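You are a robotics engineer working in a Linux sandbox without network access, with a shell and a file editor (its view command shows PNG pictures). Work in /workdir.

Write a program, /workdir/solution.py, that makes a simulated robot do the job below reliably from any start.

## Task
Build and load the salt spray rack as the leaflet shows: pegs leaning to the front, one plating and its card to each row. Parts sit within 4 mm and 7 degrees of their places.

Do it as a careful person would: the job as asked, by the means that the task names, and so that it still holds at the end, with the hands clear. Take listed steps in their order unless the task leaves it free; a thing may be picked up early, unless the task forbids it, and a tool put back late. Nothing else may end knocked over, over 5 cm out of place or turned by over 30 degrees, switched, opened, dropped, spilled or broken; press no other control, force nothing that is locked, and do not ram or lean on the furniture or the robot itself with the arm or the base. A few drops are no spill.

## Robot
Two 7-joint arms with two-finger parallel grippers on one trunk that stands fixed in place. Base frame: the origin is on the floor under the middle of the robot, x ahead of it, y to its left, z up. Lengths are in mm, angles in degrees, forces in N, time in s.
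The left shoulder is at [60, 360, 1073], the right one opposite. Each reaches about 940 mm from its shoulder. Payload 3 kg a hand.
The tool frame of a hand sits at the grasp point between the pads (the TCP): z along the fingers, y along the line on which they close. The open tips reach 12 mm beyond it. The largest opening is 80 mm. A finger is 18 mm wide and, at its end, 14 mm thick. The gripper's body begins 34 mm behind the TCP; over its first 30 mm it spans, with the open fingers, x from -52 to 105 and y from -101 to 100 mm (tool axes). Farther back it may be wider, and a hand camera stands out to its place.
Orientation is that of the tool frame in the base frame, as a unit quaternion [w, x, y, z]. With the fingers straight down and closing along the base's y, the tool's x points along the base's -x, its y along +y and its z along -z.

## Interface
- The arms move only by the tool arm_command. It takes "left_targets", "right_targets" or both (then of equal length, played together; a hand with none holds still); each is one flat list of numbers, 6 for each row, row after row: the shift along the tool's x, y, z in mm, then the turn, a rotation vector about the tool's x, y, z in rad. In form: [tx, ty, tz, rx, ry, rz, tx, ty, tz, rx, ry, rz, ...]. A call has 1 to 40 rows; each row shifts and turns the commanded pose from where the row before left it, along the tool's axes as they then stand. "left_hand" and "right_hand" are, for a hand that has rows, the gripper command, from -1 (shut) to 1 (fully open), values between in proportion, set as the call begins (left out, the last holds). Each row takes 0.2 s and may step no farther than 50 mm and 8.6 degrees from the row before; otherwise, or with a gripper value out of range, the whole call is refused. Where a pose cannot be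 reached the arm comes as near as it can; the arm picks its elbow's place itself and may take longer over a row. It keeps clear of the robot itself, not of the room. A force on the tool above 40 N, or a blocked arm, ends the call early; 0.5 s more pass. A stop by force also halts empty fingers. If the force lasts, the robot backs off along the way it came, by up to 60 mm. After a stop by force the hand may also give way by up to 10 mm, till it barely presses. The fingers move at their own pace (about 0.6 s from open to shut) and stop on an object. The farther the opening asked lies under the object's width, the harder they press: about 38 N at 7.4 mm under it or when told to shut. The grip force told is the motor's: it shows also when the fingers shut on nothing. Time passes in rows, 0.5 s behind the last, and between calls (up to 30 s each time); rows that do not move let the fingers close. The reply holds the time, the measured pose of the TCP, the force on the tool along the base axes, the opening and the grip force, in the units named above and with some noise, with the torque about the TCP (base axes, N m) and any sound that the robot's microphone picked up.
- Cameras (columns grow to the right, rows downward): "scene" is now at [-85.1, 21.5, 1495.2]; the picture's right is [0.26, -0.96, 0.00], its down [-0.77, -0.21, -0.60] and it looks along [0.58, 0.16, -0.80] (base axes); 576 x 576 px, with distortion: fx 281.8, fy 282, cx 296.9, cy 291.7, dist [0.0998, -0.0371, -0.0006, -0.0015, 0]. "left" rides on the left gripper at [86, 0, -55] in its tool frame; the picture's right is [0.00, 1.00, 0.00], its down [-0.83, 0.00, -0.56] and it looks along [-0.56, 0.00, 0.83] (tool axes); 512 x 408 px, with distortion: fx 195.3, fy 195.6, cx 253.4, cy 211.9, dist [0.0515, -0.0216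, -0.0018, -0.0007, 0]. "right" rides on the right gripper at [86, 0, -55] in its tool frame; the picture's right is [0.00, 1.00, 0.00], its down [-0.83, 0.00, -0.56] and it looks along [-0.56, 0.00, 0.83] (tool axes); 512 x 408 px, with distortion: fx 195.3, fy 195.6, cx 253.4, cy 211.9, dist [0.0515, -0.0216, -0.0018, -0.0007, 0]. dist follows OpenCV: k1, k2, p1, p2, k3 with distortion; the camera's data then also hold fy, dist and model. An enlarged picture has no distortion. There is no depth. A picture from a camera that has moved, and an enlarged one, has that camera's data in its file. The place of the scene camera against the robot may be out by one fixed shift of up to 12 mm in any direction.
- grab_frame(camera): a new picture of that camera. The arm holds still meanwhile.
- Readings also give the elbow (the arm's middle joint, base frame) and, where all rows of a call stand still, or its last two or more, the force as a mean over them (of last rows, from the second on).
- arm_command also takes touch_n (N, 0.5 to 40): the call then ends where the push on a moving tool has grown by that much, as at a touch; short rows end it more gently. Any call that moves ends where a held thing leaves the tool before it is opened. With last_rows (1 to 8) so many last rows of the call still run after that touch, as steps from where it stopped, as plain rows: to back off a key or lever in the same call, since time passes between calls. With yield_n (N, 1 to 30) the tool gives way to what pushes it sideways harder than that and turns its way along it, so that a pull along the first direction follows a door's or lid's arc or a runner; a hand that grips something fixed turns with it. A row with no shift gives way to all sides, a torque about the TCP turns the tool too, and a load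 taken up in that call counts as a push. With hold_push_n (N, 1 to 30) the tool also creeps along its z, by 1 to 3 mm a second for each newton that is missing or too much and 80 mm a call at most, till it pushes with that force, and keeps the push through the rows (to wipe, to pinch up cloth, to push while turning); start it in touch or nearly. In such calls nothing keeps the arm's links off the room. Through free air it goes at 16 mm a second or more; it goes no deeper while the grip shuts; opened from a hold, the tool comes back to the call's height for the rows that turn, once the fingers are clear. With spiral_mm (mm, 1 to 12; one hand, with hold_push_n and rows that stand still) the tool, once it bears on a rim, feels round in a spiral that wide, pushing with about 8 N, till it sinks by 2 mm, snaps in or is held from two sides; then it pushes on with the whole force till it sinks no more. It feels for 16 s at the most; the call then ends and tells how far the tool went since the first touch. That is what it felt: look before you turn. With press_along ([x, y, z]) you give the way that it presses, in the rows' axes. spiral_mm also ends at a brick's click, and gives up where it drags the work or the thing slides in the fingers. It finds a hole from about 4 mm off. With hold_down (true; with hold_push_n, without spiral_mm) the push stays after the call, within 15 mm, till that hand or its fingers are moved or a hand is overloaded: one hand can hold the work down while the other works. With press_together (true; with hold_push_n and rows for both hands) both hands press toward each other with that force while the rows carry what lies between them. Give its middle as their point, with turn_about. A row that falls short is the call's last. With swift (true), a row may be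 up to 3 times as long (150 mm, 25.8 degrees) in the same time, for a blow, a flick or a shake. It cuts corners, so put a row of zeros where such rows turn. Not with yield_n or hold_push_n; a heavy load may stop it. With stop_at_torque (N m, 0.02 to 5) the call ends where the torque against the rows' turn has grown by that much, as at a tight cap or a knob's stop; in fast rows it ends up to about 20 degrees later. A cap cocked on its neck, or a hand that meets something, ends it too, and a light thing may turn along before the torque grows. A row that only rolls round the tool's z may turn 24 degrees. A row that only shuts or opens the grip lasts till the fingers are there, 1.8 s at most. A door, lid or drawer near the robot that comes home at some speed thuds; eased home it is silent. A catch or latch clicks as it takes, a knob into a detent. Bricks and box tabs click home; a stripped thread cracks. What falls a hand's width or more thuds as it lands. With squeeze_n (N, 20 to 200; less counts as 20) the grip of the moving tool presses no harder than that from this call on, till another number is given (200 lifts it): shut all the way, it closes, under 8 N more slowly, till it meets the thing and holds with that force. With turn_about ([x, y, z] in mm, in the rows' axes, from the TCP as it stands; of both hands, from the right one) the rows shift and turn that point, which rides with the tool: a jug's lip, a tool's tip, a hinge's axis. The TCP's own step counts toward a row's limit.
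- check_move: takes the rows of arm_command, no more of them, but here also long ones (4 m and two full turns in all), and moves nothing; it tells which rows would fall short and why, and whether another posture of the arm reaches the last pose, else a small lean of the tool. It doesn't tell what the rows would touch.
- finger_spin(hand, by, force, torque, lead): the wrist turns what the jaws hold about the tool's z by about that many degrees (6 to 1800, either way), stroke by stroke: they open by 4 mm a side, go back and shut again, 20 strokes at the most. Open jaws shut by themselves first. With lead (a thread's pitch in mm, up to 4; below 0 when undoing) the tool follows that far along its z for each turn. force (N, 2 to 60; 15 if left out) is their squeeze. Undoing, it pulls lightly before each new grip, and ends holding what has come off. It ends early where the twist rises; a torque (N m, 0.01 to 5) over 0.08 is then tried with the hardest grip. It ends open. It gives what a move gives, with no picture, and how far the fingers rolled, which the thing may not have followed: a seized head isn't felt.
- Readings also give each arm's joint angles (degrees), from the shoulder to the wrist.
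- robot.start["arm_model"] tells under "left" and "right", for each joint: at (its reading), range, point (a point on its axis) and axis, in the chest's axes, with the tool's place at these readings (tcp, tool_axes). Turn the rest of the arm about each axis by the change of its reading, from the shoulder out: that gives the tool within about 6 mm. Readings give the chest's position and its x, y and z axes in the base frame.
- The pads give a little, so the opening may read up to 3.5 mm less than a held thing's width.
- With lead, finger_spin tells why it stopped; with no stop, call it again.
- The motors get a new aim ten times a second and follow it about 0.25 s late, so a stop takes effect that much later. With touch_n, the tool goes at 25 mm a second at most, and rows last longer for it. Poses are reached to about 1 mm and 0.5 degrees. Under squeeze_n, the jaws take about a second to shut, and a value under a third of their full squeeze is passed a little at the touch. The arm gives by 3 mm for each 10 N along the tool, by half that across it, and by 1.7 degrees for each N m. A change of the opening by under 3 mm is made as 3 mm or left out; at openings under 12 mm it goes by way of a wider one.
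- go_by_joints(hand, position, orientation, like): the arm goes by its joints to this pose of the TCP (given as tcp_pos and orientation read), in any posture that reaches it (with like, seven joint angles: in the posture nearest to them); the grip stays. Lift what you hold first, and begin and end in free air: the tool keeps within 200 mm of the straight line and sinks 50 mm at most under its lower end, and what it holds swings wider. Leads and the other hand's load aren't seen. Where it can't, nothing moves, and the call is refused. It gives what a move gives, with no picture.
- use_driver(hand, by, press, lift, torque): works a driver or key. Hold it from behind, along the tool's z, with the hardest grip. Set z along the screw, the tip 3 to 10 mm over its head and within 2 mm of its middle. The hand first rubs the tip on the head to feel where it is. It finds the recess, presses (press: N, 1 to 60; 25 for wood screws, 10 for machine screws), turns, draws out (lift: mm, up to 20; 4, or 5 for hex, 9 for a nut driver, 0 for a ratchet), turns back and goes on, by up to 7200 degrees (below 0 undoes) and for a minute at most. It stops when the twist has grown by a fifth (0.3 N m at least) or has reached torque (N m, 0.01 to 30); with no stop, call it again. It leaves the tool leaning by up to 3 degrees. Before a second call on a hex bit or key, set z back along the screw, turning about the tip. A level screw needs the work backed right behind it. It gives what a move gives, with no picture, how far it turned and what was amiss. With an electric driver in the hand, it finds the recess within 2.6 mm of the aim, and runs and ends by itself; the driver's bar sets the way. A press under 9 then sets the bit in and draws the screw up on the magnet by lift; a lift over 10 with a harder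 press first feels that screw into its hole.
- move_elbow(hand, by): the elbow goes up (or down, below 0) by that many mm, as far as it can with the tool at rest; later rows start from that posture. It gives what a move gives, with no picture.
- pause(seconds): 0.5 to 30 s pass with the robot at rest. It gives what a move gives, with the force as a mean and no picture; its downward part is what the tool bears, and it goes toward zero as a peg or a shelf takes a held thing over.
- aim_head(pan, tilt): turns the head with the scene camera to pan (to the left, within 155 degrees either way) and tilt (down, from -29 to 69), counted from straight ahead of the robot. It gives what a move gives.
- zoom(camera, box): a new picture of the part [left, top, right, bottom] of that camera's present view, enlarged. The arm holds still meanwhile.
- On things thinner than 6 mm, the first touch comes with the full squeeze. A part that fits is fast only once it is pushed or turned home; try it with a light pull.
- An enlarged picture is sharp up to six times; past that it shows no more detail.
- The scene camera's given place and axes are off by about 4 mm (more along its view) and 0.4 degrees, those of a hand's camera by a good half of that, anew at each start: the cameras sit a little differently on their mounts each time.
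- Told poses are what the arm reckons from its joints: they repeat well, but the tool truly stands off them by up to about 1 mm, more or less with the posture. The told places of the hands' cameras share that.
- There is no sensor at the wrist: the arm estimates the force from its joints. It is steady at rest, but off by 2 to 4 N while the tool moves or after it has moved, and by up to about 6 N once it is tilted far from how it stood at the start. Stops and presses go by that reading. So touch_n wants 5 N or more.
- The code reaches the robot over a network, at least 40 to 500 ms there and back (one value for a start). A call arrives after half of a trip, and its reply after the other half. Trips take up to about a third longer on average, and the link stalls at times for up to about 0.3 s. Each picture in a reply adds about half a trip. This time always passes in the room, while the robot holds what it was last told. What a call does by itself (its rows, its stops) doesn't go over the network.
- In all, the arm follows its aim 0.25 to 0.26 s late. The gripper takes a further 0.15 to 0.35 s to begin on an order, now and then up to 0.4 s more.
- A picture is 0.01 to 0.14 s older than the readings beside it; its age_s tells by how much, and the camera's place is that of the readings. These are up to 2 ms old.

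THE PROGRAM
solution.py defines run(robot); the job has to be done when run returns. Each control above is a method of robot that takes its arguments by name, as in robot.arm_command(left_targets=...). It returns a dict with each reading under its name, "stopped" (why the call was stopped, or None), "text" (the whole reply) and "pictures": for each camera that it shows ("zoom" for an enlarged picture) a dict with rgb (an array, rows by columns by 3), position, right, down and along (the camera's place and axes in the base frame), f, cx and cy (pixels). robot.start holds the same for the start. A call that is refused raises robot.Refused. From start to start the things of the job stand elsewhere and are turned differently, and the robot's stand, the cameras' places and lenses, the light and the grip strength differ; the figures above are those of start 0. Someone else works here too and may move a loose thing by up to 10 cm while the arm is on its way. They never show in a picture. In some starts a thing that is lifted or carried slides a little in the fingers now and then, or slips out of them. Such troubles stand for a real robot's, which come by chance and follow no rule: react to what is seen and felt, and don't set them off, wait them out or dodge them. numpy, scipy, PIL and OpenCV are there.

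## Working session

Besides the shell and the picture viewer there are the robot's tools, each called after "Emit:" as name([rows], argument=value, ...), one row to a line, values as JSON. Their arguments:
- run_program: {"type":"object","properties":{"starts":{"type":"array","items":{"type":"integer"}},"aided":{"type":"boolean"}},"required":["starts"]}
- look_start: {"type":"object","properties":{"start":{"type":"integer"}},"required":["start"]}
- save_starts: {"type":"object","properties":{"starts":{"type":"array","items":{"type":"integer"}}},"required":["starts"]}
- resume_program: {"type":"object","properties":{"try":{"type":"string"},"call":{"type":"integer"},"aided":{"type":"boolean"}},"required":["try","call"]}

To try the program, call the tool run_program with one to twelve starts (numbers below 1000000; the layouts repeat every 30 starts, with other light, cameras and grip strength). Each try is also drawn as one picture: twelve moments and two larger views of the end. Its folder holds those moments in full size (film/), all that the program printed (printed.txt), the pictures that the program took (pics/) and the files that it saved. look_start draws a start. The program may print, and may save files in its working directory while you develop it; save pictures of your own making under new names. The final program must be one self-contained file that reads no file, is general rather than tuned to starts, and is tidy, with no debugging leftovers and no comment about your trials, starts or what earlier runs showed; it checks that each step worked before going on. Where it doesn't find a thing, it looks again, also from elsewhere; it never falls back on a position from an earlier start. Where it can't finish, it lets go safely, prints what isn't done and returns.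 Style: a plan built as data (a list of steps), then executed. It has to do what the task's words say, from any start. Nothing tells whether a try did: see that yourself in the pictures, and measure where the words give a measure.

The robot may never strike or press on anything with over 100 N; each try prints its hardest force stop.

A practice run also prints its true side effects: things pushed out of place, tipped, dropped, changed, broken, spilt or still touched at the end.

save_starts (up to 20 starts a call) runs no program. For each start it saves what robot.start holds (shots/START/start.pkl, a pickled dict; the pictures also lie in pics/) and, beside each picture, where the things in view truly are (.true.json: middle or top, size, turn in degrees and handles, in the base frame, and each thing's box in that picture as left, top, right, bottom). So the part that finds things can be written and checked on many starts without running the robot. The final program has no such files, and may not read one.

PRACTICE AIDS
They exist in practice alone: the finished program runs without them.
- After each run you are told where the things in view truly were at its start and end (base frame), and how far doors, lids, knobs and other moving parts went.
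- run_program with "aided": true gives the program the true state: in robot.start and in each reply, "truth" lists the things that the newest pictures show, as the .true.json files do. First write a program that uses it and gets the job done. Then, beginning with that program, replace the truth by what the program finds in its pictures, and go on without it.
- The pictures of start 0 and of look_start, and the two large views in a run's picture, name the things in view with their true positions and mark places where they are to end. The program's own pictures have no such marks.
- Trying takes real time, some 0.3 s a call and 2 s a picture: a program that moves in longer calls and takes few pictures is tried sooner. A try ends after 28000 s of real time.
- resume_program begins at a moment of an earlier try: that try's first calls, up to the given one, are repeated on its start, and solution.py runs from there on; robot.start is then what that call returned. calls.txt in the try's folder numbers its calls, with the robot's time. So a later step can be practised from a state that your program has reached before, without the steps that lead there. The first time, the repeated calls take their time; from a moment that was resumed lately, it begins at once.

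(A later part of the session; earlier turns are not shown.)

```bash
cd /workdir && cat src/30_vision.py src/40_arm.py
```

```text
# ---------------------------------------------------------------- pictures

# Ranges of brightness, red over blue, green over both and green over blue, as logarithms against the grey of the rack's base.
COLOURS = [
    ("bench", (-1.7, -0.4), (-1.3, -0.15), (0.22, 0.8)),
    ("grey", (-0.9, 0.22), (-0.22, 0.17), (-0.1, 0.12)),
    ("white", (-0.05, 0.9), (0.05, 0.3), (-0.1, 0.14)),
    ("paper", (0.1, 0.9), (-0.15, 0.08), (-0.1, 0.1)),
    ("wood", (-1.3, 0.2), (0.45, 1.05), (-0.05, 0.22)),
    ("black", (-3.0, -0.7), (-0.3, 0.25), (-0.15, 0.15)),
    ("black", (-3.4, -1.8), (-0.62, 0.1), (-0.1, 0.42)),
    ("gold", (-1.3, 0.3), (0.7, 2.2), (0.2, 0.8)),
    ("silver", (-0.55, 0.8), (-0.35, 0.05), (0.0, 0.2)),
    ("green", (-1.7, 0.1), (-0.7, 0.6), (0.3, 1.4), (0.31, 1.1)),
    ("red", (-1.6, 0.1), (0.6, 2.4), (-1.0, -0.12)),
    ("blue", (-1.6, 0.1), (-2.0, -0.45), (-0.35, 0.15)),
]


class View:
    """An undistorted picture, the pose of its camera, and the bodies of the robot that stand in its way."""

    def __init__(self, picture, camera_pose, white, screens=()):
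        self.pose, self.white, self.screens = camera_pose, white, list(screens)
        self.eye = camera_pose[:3, 3]
        self.focal, self.middle = picture["f"], np.array([picture["cx"], picture["cy"]])
        self.rgb = cv2.GaussianBlur(np.asarray(picture["rgb"], np.float32), (0, 0), 0.8)
        self.likenesses, self.heed = {}, np.ones(self.rgb.shape[:2], np.float32)

    def pixels(self, points):
        local = apply(inv(self.pose), points)
        return self.middle + self.focal * local[..., :2] / np.maximum(local[..., 2:], 1e-3)

    def shows(self, points, screens=()):
        pixels = self.pixels(points)
        seen = ((pixels > 3) & (pixels < np.array(self.rgb.shape[1::-1]) - 4)).all(1)
        for body in [*self.screens, *screens]:
            if seen.any():
                seen[seen] = ~body.hides(self.eye, points[seen])
        return seen

    def sample(self, image, pixels, border=cv2.BORDER_CONSTANT):
        return cv2.remap(image, np.clip(pixels, -9e3, 9e3).astype(np.float32), None, cv2.INTER_LINEAR, borderMode=border)

    def silhouette(self, bodies):
        mask = np.zeros(self.rgb.shape[:2], np.uint8)
        for body in bodies:
            for piece in body.solid.pieces:
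                corners = apply(body.pose, piece)
                if (apply(inv(self.pose), corners)[:, 2] > 5).all():
                    cv2.fillConvexPoly(mask, cv2.convexHull(np.rint(self.pixels(corners)).astype(np.int32)), 1)
        return mask > 0

    def disregard(self, body):
        """Keeps the outline of a body in front from passing for an edge of something behind it."""
        self.heed = 1 - ndimage.binary_dilation(self.silhouette([body]), iterations=2).astype(np.float32)

    def match(self, colour):
        """For each pixel, from 0 to 1, how well it has that colour."""
        red, green, blue = np.moveaxis(np.log((self.rgb + 4) / (self.white + 4)), -1, 0)
        features = (red + green + blue) / 3, red - blue, green - (red + blue) / 2, green - blue
        inside = [np.min([np.minimum(f - low, high - f) / (0.15 * (high - low)) for f, (low, high) in zip(features, ranges)], axis=0)
                  for name, *ranges in COLOURS if name == colour]
        return np.clip(np.max(inside, axis=0) + 0.5, 0, 1).astype(np.float32)

    def likeness(self, colour):
        """The match for that colour, with bores, letters and other holes filled in."""
        if colour not in self.likenesses:
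            match = self.match(colour)
            self.likenesses[colour] = np.maximum(match, ndimage.binary_fill_holes(match > 0.8))
        return self.likenesses[colour]

    def colour_share(self, body, colour, screens=()):
        """The share of what shows of the body that has that colour."""
        rows, columns = (index[::len(index) // 400 + 1] for index in np.nonzero(self.silhouette([body])))
        if len(rows) == 0:
            return 0.0
        rays = unit(np.c_[np.c_[columns, rows] - self.middle, np.full(len(rows), self.focal)]) @ self.pose[:3, :3].T
        depth = body.solid.cast(apply(inv(body.pose), self.eye), rays @ body.pose[:3, :3])[0]
        seen = np.isfinite(depth) & self.shows(self.eye + rays * np.minimum(depth, 1e4)[:, None], screens)
        return self.likeness(colour)[rows, columns][seen].sum() / max(seen.sum(), 1)

    def colour_spill(self, body, colour, screens):
        """The share of a rim round the body that has that colour without a known thing being there."""
        inner = ndimage.binary_dilation(self.silhouette([body]), iterations=2)
        rim = ndimage.binary_dilation(inner, iterations=4) & ~inner
        alike = self.silhouette([other for other in screens if other.colour == colour or other.solid is LEAFLET])
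        return self.likeness(colour)[rim & ~alike].sum() / max(rim.sum(), 1)

    def flatten(self, image, xs, ys, z):
        """The picture laid onto a level plane, rows along x."""
        return self.sample(image, self.pixels(np.stack(np.broadcast_arrays(xs[:, None], ys, z), axis=-1)))


# ---------------------------------------------------------------- searching by silhouette

def stencil(body, eye, level, cell, half):
    """The body's shadow from the eye on a level plane, as weights: positive inside and negative on a rim around it."""
    mask = np.zeros((2 * half + 1,) * 2, np.uint8)
    for piece in body.solid.pieces:
        rays = apply(body.pose, piece) - eye
        shadow = (eye + rays * (level - eye[2]) / rays[:, 2:] - body.centre)[:, 1::-1] / cell + half
        cv2.fillConvexPoly(mask, cv2.convexHull(np.rint(shadow * 16).astype(np.int32)), 1, shift=4)
    rim = cv2.dilate(mask, np.ones((7, 7))) - mask
    return (mask / mask.sum() - rim / rim.sum()).astype(np.float32)


def search(view, likeness, resting, area, yaws):
    """Scores and bodies for the places in the area (low and high x, y) where a resting body may lie."""
    level, extent = resting.centre[2], np.abs(resting.corners - resting.centre).max(0)
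    radius, height = np.hypot(*extent[:2]), view.eye[2] - level
    cell = np.clip(radius / 30, 1, 5)
    steps = int(min(1.5 * height / extent[2], 200 / cell)) + 1
    found = []
    for x, y in itertools.product(*(np.arange(low + steps * cell, high + steps * cell, 2 * steps * cell) for low, high in area)):
        lean = np.hypot(x - view.eye[0], y - view.eye[1]) / (height - extent[2])
        half = int((radius * height / (height - extent[2]) + extent[2] * lean) / cell) + 5
        offsets = np.arange(-steps - half, steps + half + 1) * cell
        image = view.flatten(likeness, x + offsets, y + offsets, level)
        if image.sum() * cell ** 2 < radius ** 2 / 5 or image[half:-half, half:-half].max() < 0.5:
            continue
        for yaw in np.arange(*yaws, np.degrees(2 * cell / radius)):
            body = resting.moved(pose(x, y, 0, yaw) @ pose(*-resting.centre[:2]))
            scores = cv2.matchTemplate(image, stencil(body, view.eye, level, cell, half), cv2.TM_CCORR)
            for i, j in np.argwhere((scores > 0.3) & (scores == cv2.dilate(scores, np.ones((15, 15))))):
                place = x + (i - steps) * cell, y + (j - steps) * cell
                if all(low <= v <= high for v, (low, high) in zip(place, area)):
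                    found.append((scores[i, j], body.moved(pose(place[0] - x, place[1] - y))))
    return found


# ---------------------------------------------------------------- fitting edges

class Edges:
    """The edges of some bodies that one view should show: points, directions and weights."""

    def __init__(self, view, bodies, screens):
        rows = []
        for body in bodies:
            solid = body.solid
            index = solid.edges_seen_from(apply(inv(body.pose), view.eye))
            found = np.c_[apply(body.pose, solid.points[index]), solid.tangents[index] @ body.pose[:3, :3].T, solid.shares[index]]
            rows.append(found[view.shows(found[:, :3], [other for other in [*bodies, *screens] if other is not body])])
        rows = np.vstack(rows)
        rows = rows[::len(rows) // 700 + 1]
        self.view, self.points, self.tangents, self.weights = view, rows[:, :3], rows[:, 3:6], rows[:, 6]
        self.colour, self.covered = bodies[0].colour, {}
        if len(rows) and bodies[0].solid is CARD and view.focal > 4 * np.linalg.norm(bodies[0].centre - view.eye):
            self.place(pose(), pose())
            mask = view.silhouette(bodies).astype(np.float32)
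            self.covered = {side: view.sample(mask, (self.pixels + side * self.across)[:, None]) > 0.5 for side in (-4, 4)}

    def place(self, move, frame):
        """Projects the moved edges, and reckons by how many pixels a twist of frame shifts each across itself."""
        view = self.view
        points = apply(move, self.points)
        self.pixels = view.pixels(points)
        self.along = unit(view.pixels(points + 0.1 * self.tangents @ move[:3, :3].T) - self.pixels)
        self.across = self.along[:, ::-1] * [-1, 1]
        depth = apply(inv(view.pose), points)[:, 2:]
        slope = np.c_[view.focal * self.across, -(self.across * (self.pixels - view.middle)).sum(1)] / depth
        slope = slope @ view.pose[:3, :3].T @ frame[:3, :3]
        self.per_mm = np.linalg.norm(slope, axis=1)
        self.jacobian = np.c_[slope, np.cross(apply(inv(frame), points), slope)]

    def contrast(self, half):
        """The picture's slope across each edge, within half pixels of it; a card's edges count most where they bound its colour."""
        line = self.pixels[:, None] + np.arange(-half - 1, half + 2)[:, None] * self.across[:, None]
        profile = np.mean([self.view.sample(self.view.rgb, line + k * self.along[:, None], cv2.BORDER_REPLICATE)
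                           for k in (-3, -1.5, 0, 1.5, 3)], axis=0)
        slope = np.linalg.norm(profile[:, 2:] - profile[:, :-2], axis=2) / 2 * self.view.sample(self.view.heed, line[:, 1:-1])
        for side, covered in self.covered.items():
            alike = self.view.sample(self.view.likeness(self.colour), line[:, 1:-1] + side * self.across[:, None])
            slope *= np.where(covered, 0.35 + 0.65 * alike, 1 - 0.8 * alike)
        return slope

    def votes(self, twists):
        """For each twist, the weight of the edges that it brings near an edge in the picture."""
        shifts = self.jacobian.astype(np.float32) @ twists.T.astype(np.float32)
        half, slack = int(min(3 * shifts.std(1).max(), 200)) + 3, int(0.25 * shifts.std()) + 1
        contrast = self.contrast(half)
        strength = np.maximum(contrast - 1.5, 0) / (contrast + 5)
        strength = cv2.blur(cv2.dilate(strength, np.ones((1, 2 * slack - 1))), (slack | 1, 1))
        columns = np.clip(np.rint(shifts).astype(int) + half, 0, 2 * half)
        return self.weights @ np.take_along_axis(strength, columns, 1)

    def nearest(self, within):
        """The offset in mm to the most likely edge in the picture, and how sure that edge is."""
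        reach = np.maximum(2.0, within * self.per_mm)[:, None]
        half = int(np.median(reach)) + 2
        contrast, offsets = self.contrast(half), np.arange(1 - half, half)
        before, at, after = contrast[:, :-2], contrast[:, 1:-1], contrast[:, 2:]
        score = ((at >= after) & (at > before) & (at > 2.5)) * np.sqrt(np.minimum(at, 30)) * np.exp(-1.5 * (offsets / reach) ** 2)
        best = np.arange(len(score)), score.argmax(1)
        fraction = 0.5 * (before[best] - after[best]) / np.minimum(before[best] - 2 * at[best] + after[best], -1e-6)
        return (offsets[best[1]] + np.clip(fraction, -1, 1)) / self.per_mm, (score[best] > 0) * np.minimum(at[best] / 12, 1)


@dataclass(eq=False)
class Fit:
    move: np.ndarray
    support: float


def fit(bodies, views, frame, spread, screens=()):
    """Finds the one move, of about spread (mm, degrees) in frame's axes, that lays the bodies' edges on the pictures'."""
    sigma = np.r_[spread[:3], np.radians(spread[3:])]
    guesses = np.random.default_rng(0).normal(size=(3000, 6))
    guesses[0] = 0
    x = np.zeros(6)
    for stage in (1.0, 0.45, 0.2, 0.08, -0.8, -0.5, -0.4):
        moved = frame @ twist(x)
        if stage in (1.0, 0.45, -0.8):
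            anchor = moved
            edges = [Edges(view, [body.moved(moved @ inv(frame)) for body in bodies], screens) for view in views]
            edges = [e for e in edges if len(e.points) >= 8]
            if not edges:
                return Fit(np.eye(4), 0.0)
        for e in edges:
            e.place(moved @ inv(anchor), moved)
        weights = np.concatenate([e.weights for e in edges])
        if stage > 0:
            steps = guesses * sigma * stage
            score = sum(e.votes(steps) for e in edges) / weights.sum() - 0.002 * (((x + steps) / sigma) ** 2).sum(1)
            step = steps[score.argmax()]
        else:
            offsets, sureness = np.hstack([e.nearest(-stage) for e in edges])
            per_mm = np.concatenate([e.per_mm for e in edges])
            jacobian = np.vstack([e.jacobian for e in edges]) / per_mm[:, None]
            noise, step = np.maximum(0.15, 0.5 / per_mm), np.zeros(6)
            for _ in range(6):
                misfit = (offsets - jacobian @ step) / noise
                w = weights * sureness / (1 + misfit ** 2) / (3 * noise) ** 2
                step = np.linalg.solve(jacobian.T @ (jacobian * w[:, None]) + np.diag(sigma ** -2),
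                                       jacobian.T @ (w * offsets) - x / sigma ** 2)
        x = untwist(twist(x) @ twist(step))
    return Fit(frame @ twist(x) @ inv(frame), weights @ ((sureness > 0) & (np.abs(misfit) < 2.5)) / weights.sum())


def settle(body, views, shift, turn, screens=(), lift=1.0, tilt=0.3):
    """Fits a body that rests on something level."""
    return fit([body], views, pose(*body.centre), (shift, shift, lift, tilt, tilt, turn), screens)


def shortlist(sights, solid, colour, rests, yaws, known, count):
    """Up to count likely bodies that are none of the known ones, with score and view; sights are views with their areas."""
    candidates = []
    for view, area in sights:
        taken = view.silhouette([*view.screens, *(b for b in known if b.solid is LEAFLET or b.colour == colour)])
        likeness = view.likeness(colour) * np.where(taken, np.float32(0.25), np.float32(1))
        candidates += [(score, body, view) for rest in rests for score, body in search(view, likeness, Body(solid, rest, colour), area, yaws)]
    listed = []
    for score, body, view in sorted(candidates, key=lambda c: -c[0]):
        rivals = [other for _, other, _ in listed if other.surrounds(body.centre, 6)]
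        if len(listed) < count and len(rivals) <= len(rests) and all(gap(other.pose, body.pose)[1] > 20 for other in rivals) \
                and not any(other.solid is solid and other.surrounds(body.centre, 2) for other in known):
            listed.append((score, body, view))
    return listed


def best_apart(rated, known, count):
    """The best of the rated bodies that neither touch each other nor reach into known ones."""
    chosen = []
    for quality, body in sorted(rated, key=lambda r: -r[0]):
        overlap = max(4, body.solid.size / 20)
        if all(body.clearance(other, 0) > -overlap for other in known) and all(body.clearance(other, 1) > 0 for _, other in chosen):
            chosen.append((quality, body))
    return chosen[:count]


def detect(sights, solid, colour, rest, yaws, count=1, known=(), lift=1.0):
    """Up to count bodies in that resting pose, best first, each with a quality from 0 to 1."""
    rated = []
    for score, body, view in shortlist(sights, solid, colour, [rest], yaws, known, 2 * count + 4):
        result = settle(body, [view], max(2.5, solid.size / 70), 350 / solid.size, known, lift)
        rated.append(((score + result.support) / 2, body.moved(result.move)))
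    return best_apart(rated, known, count)


def hunt(views, area, kind, colour, count, known, suspects):
    """Like detect, for parts that may lie any way and on other things; it takes views from different sides."""
    def rate(body, support):
        shown = [view for view in views if view.shows(body.corners, known).mean() > 0.3]
        fills = [view.colour_share(body, colour, known) - view.colour_spill(body, colour, known) for view in shown]
        return (support + sum(fills) / max(len(fills), 1.3)) / 2
    rests = [*kind.rests, *kind.props, *(pose(z=45) @ rest for rest in kind.rests)]
    listed, rated = shortlist([(view, area) for view in views], kind.solid, colour, rests, (-180, 180), known, 2 * count + 8), []
    for _, body, view in listed + [(1.0, body, views[0]) for body in suspects if body.kind is kind and body.colour == colour]:
        if body.corners[:, 2].min() < BENCH + 20 and np.abs(body.pose[2, :3]).max() > 0.99:
            result = settle(body, views, 3.0, 400 / kind.solid.size, known, lift=1.5)
            part = Part(kind.solid, result.move @ body.pose, colour, kind)
            rated.append((rate(part, result.support) + 0.04, part))
        for spread in ((3, 3, 14, 14, 14, 8), (2, 2, 5, 8, 8, 5)):
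            ray = Rotation.align_vectors([view.eye - body.centre], [(0, 0, 1)])[0].as_rotvec()
            result = fit([body], views, twist(np.r_[body.centre, ray]), spread, known)
            body = body.moved(result.move)
        if body.corners[:, 2].min() > BENCH - 4:
            rated.append((rate(body, result.support), Part(kind.solid, body.pose, colour, kind, askew=True)))
    return best_apart(rated, known, count)


def is_upside_down(card, view):
    """Whether the card's pale letter lies in its lower half."""
    face = 2 * np.sign(apply(inv(card.pose), view.eye)[1])
    letter = box(np.arange(-6, 7), (face,), np.arange(21, 35))
    upper, lower = (view.sample(view.rgb, view.pixels(apply(card.pose @ flip, letter))[None]).min(2).mean()
                    for flip in (pose(), pose(z=40, pitch=180)))
    return lower > upper


# ---------------------------------------------------------------- the robot

class Setback(Exception):
    """Something did not go as planned; the step is taken up again."""


def camera_pose(picture):
    return pose_of(*(picture[key] for key in ("position", "right", "down", "along")))


class Camera:
    """Takes enlarged pictures, which have no distortion; until the base is found, the first picture's mean counts as its grey."""

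    def __init__(self, robot, name):
        self.robot, self.name, self.data = robot, name, robot.start["pictures"][name]
        self.white = self.data["rgb"].mean((0, 1))

    def view(self, own_pose, points, screens=()):
        """A view that takes in all the points, as far as the camera's field allows."""
        data = self.data
        local = apply(inv(own_pose), points)
        rays = local[:, :2] / np.maximum(local[:, 2:], 0.4 * np.linalg.norm(local, axis=1, keepdims=True))
        r2 = np.minimum((rays ** 2).sum(1, keepdims=True), 2)
        size = np.array(data["rgb"].shape[1::-1], float)
        pixels = [data["cx"], data["cy"]] + data["f"] * rays * (1 + data["dist"][0] * r2 + data["dist"][1] * r2 ** 2)
        low, high = np.clip(pixels.min(0), 0, size), np.clip(pixels.max(0), 0, size)
        half = size / 2 * np.clip(((high - low) / size).max(), 1 / 5, 1)
        middle = np.clip((low + high) / 2, half, size - half)
        reply = self.robot.zoom(camera=self.name, box=[float(v) for v in (*(middle - half), *(middle + half))])
        return View(reply["pictures"]["zoom"], own_pose, self.white, screens)


class Arm:
    """One arm with its gripper, its camera and the part that it holds."""
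    OPEN = 80.0
    PLAIN = np.array([-50.0, -22.0, 0.0, 133.0, 0.0, 69.0, -10.0])

    def __init__(self, robot, side):
        self.robot, self.side, self.reading = robot, side, robot.start
        self.sign = 1 if side == "left" else -1
        self.shoulder = np.array([60.0, 360.0 * self.sign, 1073.0])
        self.parking = pose(330, 700 * self.sign, 1130, 40 * self.sign) @ DOWN
        self.camera = Camera(robot, side)
        self.mount = inv(self.pose) @ camera_pose(self.camera.data)
        self.part = self.grasp = self.hold = None
        self.is_stuck = False

    @property
    def pose(self):
        w, x, y, z = self.reading[self.side + "_orientation"]
        T = pose(*self.reading[self.side + "_tcp_pos"])
        T[:3, :3] = Rotation.from_quat([x, y, z, w]).as_matrix()
        return T

    @property
    def opening(self):
        return float(self.reading[self.side + "_width"])

    @property
    def held(self):
        return Body(self.part.solid, self.pose @ self.hold, self.part.colour)

    def bodies(self, tool, opening=None):
        """The hand at that pose, and what it holds."""
        hand = Body(hand_solid(round(self.opening if opening is None else opening)), tool)
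        return [hand, Body(self.part.solid, tool @ self.hold)] if self.part else [hand]

    def spin_and_tilt(self, tool):
        """The tool's turn about the vertical, counted within the wrist's range, and its tilt from straight down."""
        axis = np.cross([0, 0, -1], tool[:3, 2])
        slant = unit(axis) * np.radians(tilt(tool))
        spin = heading(twist(np.r_[0, 0, 0, -slant]) @ tool @ DOWN)
        return spin - 360 * round((spin - self.easiest_spin(tool)) / 360), slant

    def easiest_spin(self, tool):
        x, y, _ = apply(tool, (0, 0, -207)) - self.shoulder
        return np.degrees(np.arctan2(y, x)) - 45 * self.sign

    def strain(self, tool):
        """A cost that is 0 well inside the arm's range and about 20 at its limits."""
        flange, along = apply(tool, (0, 0, -207)) - self.shoulder, tool[:3, 2]
        wrist = flange - 88 * unit(flange - (flange @ along) * along)
        stretch = np.linalg.norm(wrist)
        forearm = 12 + np.degrees(np.arccos(min(1, (stretch ** 2 + 393 ** 2 - 327 ** 2) / (2 * 393 * stretch))))
        bent_back = forearm - angle_between(wrist, along)
        twisted = abs(self.spin_and_tilt(tool)[0] - self.easiest_spin(tool))
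        return 20 * (max(0, (stretch - 630) / 80) ** 3 + max(0, (290 - stretch) / 120) ** 2
                     + max(0, (bent_back - 10) / 25) ** 2 + max(0, (twisted - 110) / 50) ** 2)

    def between(self, start, end, step=40.0, turn=8.0):
        """Poses along a straight line from just after start to end, turning the way that the wrist can."""
        (spin0, tilt0), (spin1, tilt1) = self.spin_and_tilt(start), self.spin_and_tilt(end)
        if gap(start, end)[1] < 12:
            spin1 -= 360 * round((spin1 - spin0) / 360)
        angle = np.hypot(spin1 - spin0, np.degrees(np.linalg.norm(tilt1 - tilt0))) * 1.1
        count = int(max(gap(start, end)[0] / step, angle / turn)) + 1
        first, last = np.r_[start[:3, 3], tilt0, spin0], np.r_[end[:3, 3], tilt1, spin1]
        return [twist(v[:6]) @ pose(yaw=v[6]) @ DOWN for v in np.linspace(first, last, count + 1)[1:]]

    def through(self, stations, **steps):
        return [T for a, b in zip([self.pose, *stations], stations) for T in self.between(a, b, **steps)]

    def rows(self, start, poses):
        return {self.side + "_targets": [float(v) for a, b in zip([start, *poses], poses) for v in untwist(inv(a) @ b)]}

    def can_reach(self, stations):
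        reply = self.robot.check_move(**self.rows(self.pose, self.through(stations, step=300, turn=45)))
        return not any("would fall short" in key for key in reply)

    def follow(self, poses, opening=None, **options):
        """Moves through the poses; tells whether something stopped the arm on the way."""
        if opening is not None:
            options[self.side + "_hand"] = float(np.clip(opening / 40 - 1, -1, 1))
        start = self.pose
        for first in range(0, len(poses), 40):
            chunk = poses[first:first + 40]
            self.reading = self.robot.arm_command(**self.rows(start, chunk), **options)
            if self.part and ("left the tool" in (self.reading["stopped"] or "") or self.opening < self.grasp.width - 0.75 * self.grasp.pinch):
                self.part = None
                raise Setback("the part slipped out of the fingers")
            if self.reading["stopped"]:
                return True
            start = chunk[-1]
        return False

    def go(self, stations):
        """A move through free air that comes to rest at each station."""
        for _ in range(2):
            if self.follow([T for a, b in zip([self.pose, *stations], stations) for T in (*self.between(a, b), b)]):
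                raise Setback(self.reading["stopped"])
            if max(gap(self.pose, stations[-1])) < 4:
                return
            stations = stations[-1:]
        self.is_stuck = True
        raise Setback(f"the {self.side} arm fell short")

    def raise_elbow(self):
        """Rows let the elbow wander sideways; this brings it back over the line from the shoulder to the wrist."""
        sideways = unit(np.cross([0, 0, 1], apply(self.pose, (0, 0, -207)) - self.shoulder))
        if abs((self.reading[self.side + "_elbow"] - self.shoulder) @ sideways) > 60:
            self.reading = self.robot.move_elbow(hand=self.side, by=250)

    @property
    def is_wound_up(self):
        return self.is_stuck or np.abs(self.reading[self.side + "_joint angles"])[[0, 2, 4]].max() > 100

    def tool_at(self, angles):
        model, T = self.robot.start["arm_model"][self.side], pose(*self.robot.start["chest position"])
        for point, axis, turn in zip(np.array(model["point"]), np.array(model["axis"]), np.radians(angles - model["at"])):
            T = T @ pose(*point) @ twist(np.r_[0, 0, 0, turn * axis]) @ pose(*-point)
        return T @ pose_of(model["tcp"], *model["tool_axes"])

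    def swing(self, tool, angles):
        """Goes by the joints to a pose, in a posture like that one; tells whether it got there."""
        x, y, z, w = Rotation.from_matrix(tool[:3, :3]).as_quat().tolist()
        with contextlib.suppress(self.robot.Refused):
            self.reading = self.robot.go_by_joints(hand=self.side, position=tool[:3, 3].tolist(), orientation=[w, x, y, z], like=angles.tolist())
            return not self.reading["stopped"]
        return False

    def unwind(self):
        """Goes to the parking place in a plain posture; as long as there is no direct way, in stages with the arm drawn in."""
        self.is_stuck = False
        self.follow(self.through([self.clear_of_bench]))
        present = np.array(self.reading[self.side + "_joint angles"])
        stages = np.linspace(present, self.PLAIN, 7)
        stages[:, 1], stages[:, 3] = -35 * np.cos(np.radians(stages[:, 2])), 132
        for angles in [(present + stages[0]) / 2, *stages]:
            if self.swing(self.parking, self.PLAIN):
                return
            self.swing(self.tool_at(angles), angles)
        raise Setback(f"the {self.side} arm has no way to its parking place")

    @property
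    def clear_of_bench(self):
        x, y, z = self.pose[:3, 3]
        return pose(min(x, 390), y, max(z, 1110), self.spin_and_tilt(self.pose)[0]) @ DOWN

    def feel(self, stations, step=5.0, force=10.0):
        """A slow move that ends at a touch; tells whether there was one."""
        return self.follow(self.through(stations, step=step, turn=2.5), touch_n=force)

    def grip(self, opening):
        if abs(self.opening - opening) > 1.5:
            self.follow([self.pose], opening)

    def look(self, points):
        return self.camera.view(self.pose @ self.mount, points, [Body(hand_solid(round(self.opening), False), self.pose)])

    def calibrate(self):
        """Finds where the camera truly sits from the edges of the hand's own pads."""
        self.follow([self.pose], PadEdges.opening)
        view = self.camera.view(self.mount, box((-12, 12), (-32, 32), (-10, 14)))
        result = fit([Body(PadEdges(), np.eye(4))], [view], self.mount, (2.5, 2.5, 2.5, 0.05, 0.05, 0.3))
        if result.support > 0.7:
            self.mount = inv(result.move) @ self.mount
        return result.support > 0.7
```

```bash
cd /workdir && cat src/50_bench.py
```

```text
# ---------------------------------------------------------------- what is where

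def around(centre, radius):
    return tuple((c - radius, c + radius) for c in centre[:2])


def padded(bodies, margin):
    """Corners of boxes round the bodies, with a margin."""
    return np.vstack([apply(b.pose, box(*zip(b.solid.low - margin, b.solid.high + margin))) for b in bodies])


def level(move, about):
    """The part of a small move that keeps things flat on the bench, as it acts at a point."""
    x, y, _ = apply(move, about)
    return pose(x, y, 0, heading(move)) @ pose(*-about[:2])


def flat(T):
    return pose(*T[:2, 3], BENCH, heading(T))


class Bench:
    """The things on the bench as last seen, and the moves of the arms among them."""
    SURE, LIKELY = 0.66, 0.5
    MARGIN, CELL = 18.0, 5.0
    REACH = (150, 900), (-550, 850)
    SORTS = list(dict.fromkeys((step.kind, step.colour) for step in PLAN))

    def __init__(self, robot):
        self.robot = robot
        self.arms = [Arm(robot, "left"), Arm(robot, "right")]
        self.scene = Camera(robot, "scene")
        self.scene_pose = camera_pose(self.scene.data)
        self.area = self.REACH
        self.top = Body(TOP, pose(z=BENCH))
        self.shoulders = [Body(SHOULDER, pose(*arm.shoulder)) for arm in self.arms]
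        self.fixtures, self.rack, self.loose = {}, {}, []
        self.eyes, self.bare, self.clutter = [], None, None

    def things(self, *but):
        return [b for b in [*self.fixtures.values(), *self.rack.values(), *self.loose] if b not in but]

    def room(self, bodies, limit):
        return min(body.clearance(thing, limit) for body in bodies for thing in [self.top, *self.shoulders, *self.things()])

    # -- moving

    def travel(self, arm, target):
        """Takes the arm to the target by the shortest way that keeps clear of everything."""
        arm.raise_elbow()
        start = arm.pose
        ends = [(T[:3, 3], self.room(arm.bodies(T), self.MARGIN)) for T in (start, target)]
        bearable = max(arm.strain(start), arm.strain(target))

        def is_clear(tool, care):
            wanted = min(care * self.MARGIN, *(room + care * np.linalg.norm(tool[:3, 3] - end) / 4 for end, room in ends))
            return arm.strain(tool) < bearable + 6 / care and self.room(arm.bodies(tool), self.MARGIN) > wanted - 1.5

        def length(route):
            return sum(gap(a, b)[0] + 10 for a, b in zip([start, *route], route))
        routes = []
        for up, over, back in itertools.product((0, 15, 35, 65, 110, 170, 280), (0, 20, 50, 110, 240), (0, 60, 140)):
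            routes.append([pose(-back, 0, rise) @ T for rise, T in ((up, start), (over, target)) if rise or back] + [target])
        routes.sort(key=length)
        for care in (1.0, 0.5, 0.15):
            refusals = 0
            for route in routes:
                poses = arm.through(route, step=12, turn=5)
                if refusals < 4 and all(is_clear(T, care) for first in (3, 1, 2, 0) for T in poses[first::4]):
                    if arm.can_reach(route):
                        return arm.go(route)
                    refusals += 1
        arm.is_stuck = True
        raise Setback(f"the {arm.side} arm has no clear way")

    def park(self, *arms):
        for arm in arms:
            if not arm.is_wound_up and gap(arm.pose, arm.parking)[0] > 10:
                with contextlib.suppress(Setback):
                    self.travel(arm, arm.parking)
            if arm.is_wound_up or gap(arm.pose, arm.parking)[0] > 10:
                arm.unwind()

    def call_on(self, arm):
        self.park(*(other for other in self.arms if other is not arm or arm.is_wound_up))

    def overlook(self, point, radius, arms=None):
        """Brings a hand's camera over the point, at another place than the last few times; returns that arm."""
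        distance, options = 150 + 1.2 * radius, []
        arms = arms or [arm for arm in self.arms if arm.part] or self.arms
        for arm, yaw, pitch, slant in itertools.product(arms, range(-180, 180, 45), (0, 15), (15, 30, 45)):
            turned = pose(yaw=yaw) @ DOWN @ pose(pitch=pitch)
            eye = point - distance * apply(pose(yaw=yaw, pitch=-slant), (0, 0, -1))
            tool = pose(*eye - apply(turned, arm.mount[:3, 3])) @ turned
            stale = sum(max(0, 1 - np.linalg.norm(eye - old) / (0.55 * distance)) for old in self.eyes[-3:])
            hidden = any(fixture.hides(eye, np.array([point + (0, 0, 25)]))[0] for fixture in self.fixtures.values())
            away, turn = gap(arm.pose, tool)
            if slant + pitch <= 45:
                options.append((arm.strain(tool) + slant / 8 + turn / 90 + away / 400 + 12 * stale + 20 * hidden, arm, tool, eye))
        roomy = (option for option in sorted(options, key=lambda o: o[0]) if self.room(option[1].bodies(option[2], Arm.OPEN), 30) >= 30)
        for _, arm, tool, eye in itertools.islice(roomy, 6):
            self.call_on(arm)
            if arm.can_reach([tool]):
                self.travel(arm, tool)
                if not arm.part:
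                    arm.grip(Arm.OPEN)
                self.eyes.append(eye)
                return arm
        raise Setback("there is no room to look from above")

    # -- looking

    def scene_view(self, area, height=80):
        return self.scene.view(self.scene_pose, box(*area, (BENCH, BENCH + height)))

    def scene_sights(self):
        """The bench in strips, each with its view, while the arms are out of the way."""
        self.park(*self.arms)
        depth, (right, left) = self.area
        borders = np.linspace(right, left, 5)
        return [(self.scene_view((depth, (a - 140, b + 140))), (depth, (a - 15, b + 15))) for a, b in zip(borders, borders[1:])]

    def hand_view(self, spot, radius, arms=None):
        arm = self.overlook(spot, radius, arms)
        view = arm.look(box(*around(spot, radius), (BENCH, BENCH + 60)))
        view.screens += arm.bodies(arm.pose)[1:]
        return view

    def find_base(self, view, area, lift=1.0):
        """The base in that area, by the best of several fits: its front face and its top can pass for each other."""
        for _, base in detect([(view, area)], BASE, "grey", pose(z=BENCH), (-135, -45), lift=lift):
            guesses = [base.moved(pose(x)) for x in (0, -12, 12, -24, 24)]
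            result, base = max(((settle(guess, [view], 4, 0.8, lift=lift), guess) for guess in guesses), key=lambda f: f[0].support)
            if result.support > self.LIKELY:
                return base.moved(result.move)
        raise Setback("the base is not in sight")

    def turn_head(self, pan):
        self.robot.aim_head(pan=pan, tilt=53)
        self.scene_pose = camera_pose(self.robot.grab_frame(camera="scene")["pictures"]["scene"])

    def survey(self):
        """Calibrates the cameras and finds the bench, the base and what stands behind it."""
        self.area = self.REACH
        for arm in self.arms:
            arm.go([arm.clear_of_bench, arm.parking])
        overview = self.scene_view(self.area, 300)
        base = self.find_base(overview, self.area, lift=6)
        close = self.scene.view(self.scene_pose, padded([base], 30))
        seen = self.find_base(close, around(base.centre, 40), lift=5)
        self.scene.white = overview.white = np.median(close.rgb[close.silhouette([seen])], axis=0)
        self.rack["base"] = base = Body(BASE, flat(seen.pose))
        self.correct_scene(base.pose @ inv(seen.pose), overview)
        for arm in self.arms[::-1]:
            calibrated = arm.calibrate()
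            view = self.hand_view(base.centre, 150, [arm])
            arm.camera.white = view.white = np.median(view.rgb[view.silhouette([base]) & ~view.silhouette(view.screens)], axis=0)
            if not (calibrated or arm.calibrate()):
                raise Setback(f"the {arm.side} camera does not show the fingers")
        seen = flat(self.find_base(view, around(base.centre, 130)).pose)
        if gap(base.pose, seen)[0] < 25:
            self.correct_scene(seen @ inv(base.pose), overview)
        base.pose = seen

    def correct_scene(self, move, overview):
        """Shifts the head camera's pose, and finds the bench's edges, the wall and the leaflet with it."""
        self.scene_pose = overview.pose = move @ self.scene_pose
        overview.eye = overview.pose[:3, 3]
        xs, ys = np.arange(100, 1000, 3.0), np.arange(-600, 900, 3.0)
        green = overview.flatten(overview.likeness("bench"), xs, ys, BENCH) > 0.5
        self.area = tuple(axis[np.flatnonzero(counts > 0.2 * counts.max())[[0, -1]]] for axis, counts in ((xs, green.sum(1)), (ys, green.sum(0))))
        back = self.area[0][1]
        self.fixtures["wall"] = Body(WALL, pose(back))
        behind = ((back - 130, back), around(self.rack["base"].centre, 250)[1])
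        self.find_fixture("leaflet", [(overview, behind)], LEAFLET, "paper", (-105, -75))

    def find_fixture(self, name, sights, solid, colour, yaws):
        for quality, body in detect(sights, solid, colour, pose(z=BENCH), yaws):
            if quality > self.LIKELY:
                self.fixtures[name] = body

    def missing(self, kind, colour):
        """How many parts of that sort are neither in the rack, nor in a hand, nor seen lying about."""
        wanted = sum(step.kind is kind and step.colour == colour and step.name not in self.rack for step in PLAN)
        known = [*self.loose, *(arm.part for arm in self.arms if arm.part)]
        return wanted - sum(part.kind is kind and part.colour == colour for part in known)

    def missing_sorts(self):
        return [sort for sort in self.SORTS if self.missing(*sort) > 0]

    def take_stock(self, least=SURE):
        """Finds the missing parts: with the head camera, then with the hands' cameras, first where it showed likely ones."""
        sights = self.scene_sights()
        self.find_fixture("stand", sights, STAND, "wood", (-180, 0))
        self.find_fixture("tray", sights, TRAY, "white", (-90, 90))
        doubtful = []
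        for kind, colour in sorted(self.missing_sorts(), key=lambda sort: -sort[0].solid.size):
            for quality, body in detect(sights, kind.solid, colour, kind.rests[0], kind.yaws, self.missing(kind, colour), self.things()):
                if quality > (self.SURE if kind in (ENDS, BARS) else self.LIKELY):
                    self.loose.append(Part(body.solid, body.pose, colour, kind))
                else:
                    doubtful.append((body.centre, body.span + 20))
        self.map_bare_bench(self.scene_view(self.area))
        depth, (right, left) = self.area
        sweep = [np.array([np.mean(depth), y, BENCH]) for y in np.linspace(left - 150, right + 150, 5)]
        fellows = [part.centre for part in self.loose if any(part.kind is kind for kind, _ in self.missing_sorts())]
        sweep.sort(key=lambda spot: sum(np.linalg.norm(spot - centre) for centre in fellows or [self.rack["base"].centre]))
        if "stand" in self.fixtures and any(kind is CARDS for kind, _ in self.missing_sorts()):
            doubtful.append((self.fixtures["stand"].centre, 110))
        for spot, radius in doubtful + [(spot, 210) for spot in sweep]:
            if self.missing_sorts():
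                self.review(spot, radius, least)

    def grid(self):
        return [np.arange(low, high, self.CELL) for low, high in self.area]

    def map_bare_bench(self, view):
        """Notes which cells of the bench hold nothing but known things, and which lie at sizeable unknown ones."""
        known = view.silhouette([thing for thing in self.things() if thing.solid is not WALL])
        bare = view.flatten(np.maximum(view.match("bench"), known), *self.grid(), BENCH) > 0.5
        self.bare = ndimage.binary_closing(bare, iterations=2)
        self.clutter = ndimage.binary_dilation(ndimage.binary_erosion(~self.bare, iterations=4), iterations=6)

    def cells(self, points):
        """The indices of the bench's cells that lie under the points."""
        cells = np.rint((points[:, :2] - [low for low, _ in self.area]) / self.CELL).astype(int)
        return tuple(cells[((cells >= 0) & (cells < self.bare.shape)).all(1)].T)

    def dips_into_clutter(self, hand):
        """Whether the hand, apart from its fingers, comes low over something that is not a known thing."""
        points = apply(hand.pose, hand.solid.points[hand.solid.points[:, 2] < -33])
        return self.clutter[self.cells(points[points[:, 2] < BENCH + 40])].any()

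    def level_ground(self, *but):
        """A function that tells for places on the bench how far it is to the nearest edge of the bench or of anything on it."""
        free = self.bare.copy()
        for thing in self.things(*but):
            free[self.cells(apply(thing.pose, thing.solid.points))] = False
        return RegularGridInterpolator(self.grid(), self.CELL * ndimage.distance_transform_edt(free), bounds_error=False, fill_value=0)

    def ground_under(self, x, y):
        """The known thing that lies at a place, if any, and the height of what one would set a part on there."""
        eye = np.array([x, y, BENCH + 1000])
        for thing in self.things():
            depth = thing.solid.cast(apply(inv(thing.pose), eye), -thing.pose[2:3, :3])[0][0]
            if depth < 1000:
                return thing, eye[2] - depth
        return None, BENCH

    def confirm(self, part, view, shift, least, share):
        """Corrects a loose part's pose by a view; tells whether enough of its edges and of its colour are there."""
        others, turn, fits = self.things(part), 100 * shift / part.solid.size, []
        for alias in (pose(), *part.kind.aliases):
            guess = Body(part.solid, part.pose @ alias, part.colour)
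            result = settle(guess, [view], shift, turn, others, *((shift, turn) if part.askew else (min(1.5, shift / 2), 0.3)))
            fits.append((result.support - 0.08 * bool(fits), guess.moved(result.move)))
            if result.support > 0.8:
                break
        support, seen = max(fits, key=lambda f: f[0])
        if support < least or view.colour_share(seen, part.colour, others) < share:
            return False
        part.pose = seen.pose
        return True

    def refit_fixtures(self, views, spot, radius):
        """The tray, the stand and the leaflet stand loose: corrects the poses of those that are near a spot."""
        for fixture in self.fixtures.values():
            outline = apply(fixture.pose, fixture.solid.points)
            if fixture.solid is not WALL and np.linalg.norm(outline - spot, axis=1).min() < radius:
                shift = 3 if fixture.solid is LEAFLET else 8
                result = settle(fixture, views, shift, 75 * shift / fixture.solid.size, self.things(fixture), 0.3, 0.05)
                if result.support > self.LIKELY:
                    fixture.pose = level(result.move, fixture.centre) @ fixture.pose

    def review(self, spot, radius=150, least=SURE, suspects=()):
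        """Looks round a spot from above, forgets the parts that are gone and finds the missing ones, at last from close by."""
        spot = np.r_[spot[:2], BENCH]
        views = [self.hand_view(spot, radius)]
        for part in [part for part in self.loose if np.linalg.norm(part.centre - spot) < 0.8 * radius]:
            if views[0].shows(part.corners).mean() > 0.9 and not self.confirm(part, views[0], 2.5, 0.5, 0.3):
                self.loose.remove(part)
        if self.missing_sorts():
            views.append(self.hand_view(spot, radius))
        self.refit_fixtures(views, spot, radius)
        distant = []
        for kind, colour in self.missing_sorts():
            for quality, part in hunt(views, around(spot, radius), kind, colour, self.missing(kind, colour), self.things(), suspects):
                if radius > part.span + 25 and 0.45 < quality < 0.92:
                    distant.append((part, self.LIKELY if quality > least else least))
                elif quality > least:
                    if kind is CARDS and part.pose[2, 2] < 0.9 and is_upside_down(part, max(views, key=lambda view: view.silhouette([part]).sum())):
                        part.pose = part.pose @ pose(z=40, pitch=180)
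                    self.loose.append(part)
        for part, enough in distant:
            if self.missing(part.kind, part.colour) > 0:
                self.review(part.centre, part.span, enough, [part])

    def shift_rack(self, move):
        for body in self.rack.values():
            body.pose = move @ body.pose

    def find_rack(self):
        """Looks at the base from above and takes the rack to be where it now stands."""
        base, rack = self.rack["base"], list(self.rack.values())
        view = self.hand_view(base.centre, 210)
        for is_far in (False, True):
            move = flat(self.find_base(view, around(base.centre, 130)).pose) @ inv(base.pose) if is_far else pose()
            result = fit([body.moved(move) for body in rack], [view], move @ base.pose, (6, 6, 1, 0.2, 0.2, 2), self.things(*rack))
            if result.support > self.SURE - 0.05 * is_far:
                return self.shift_rack(level(result.move @ move, base.centre))
        raise Setback("the rack is not in sight")
```

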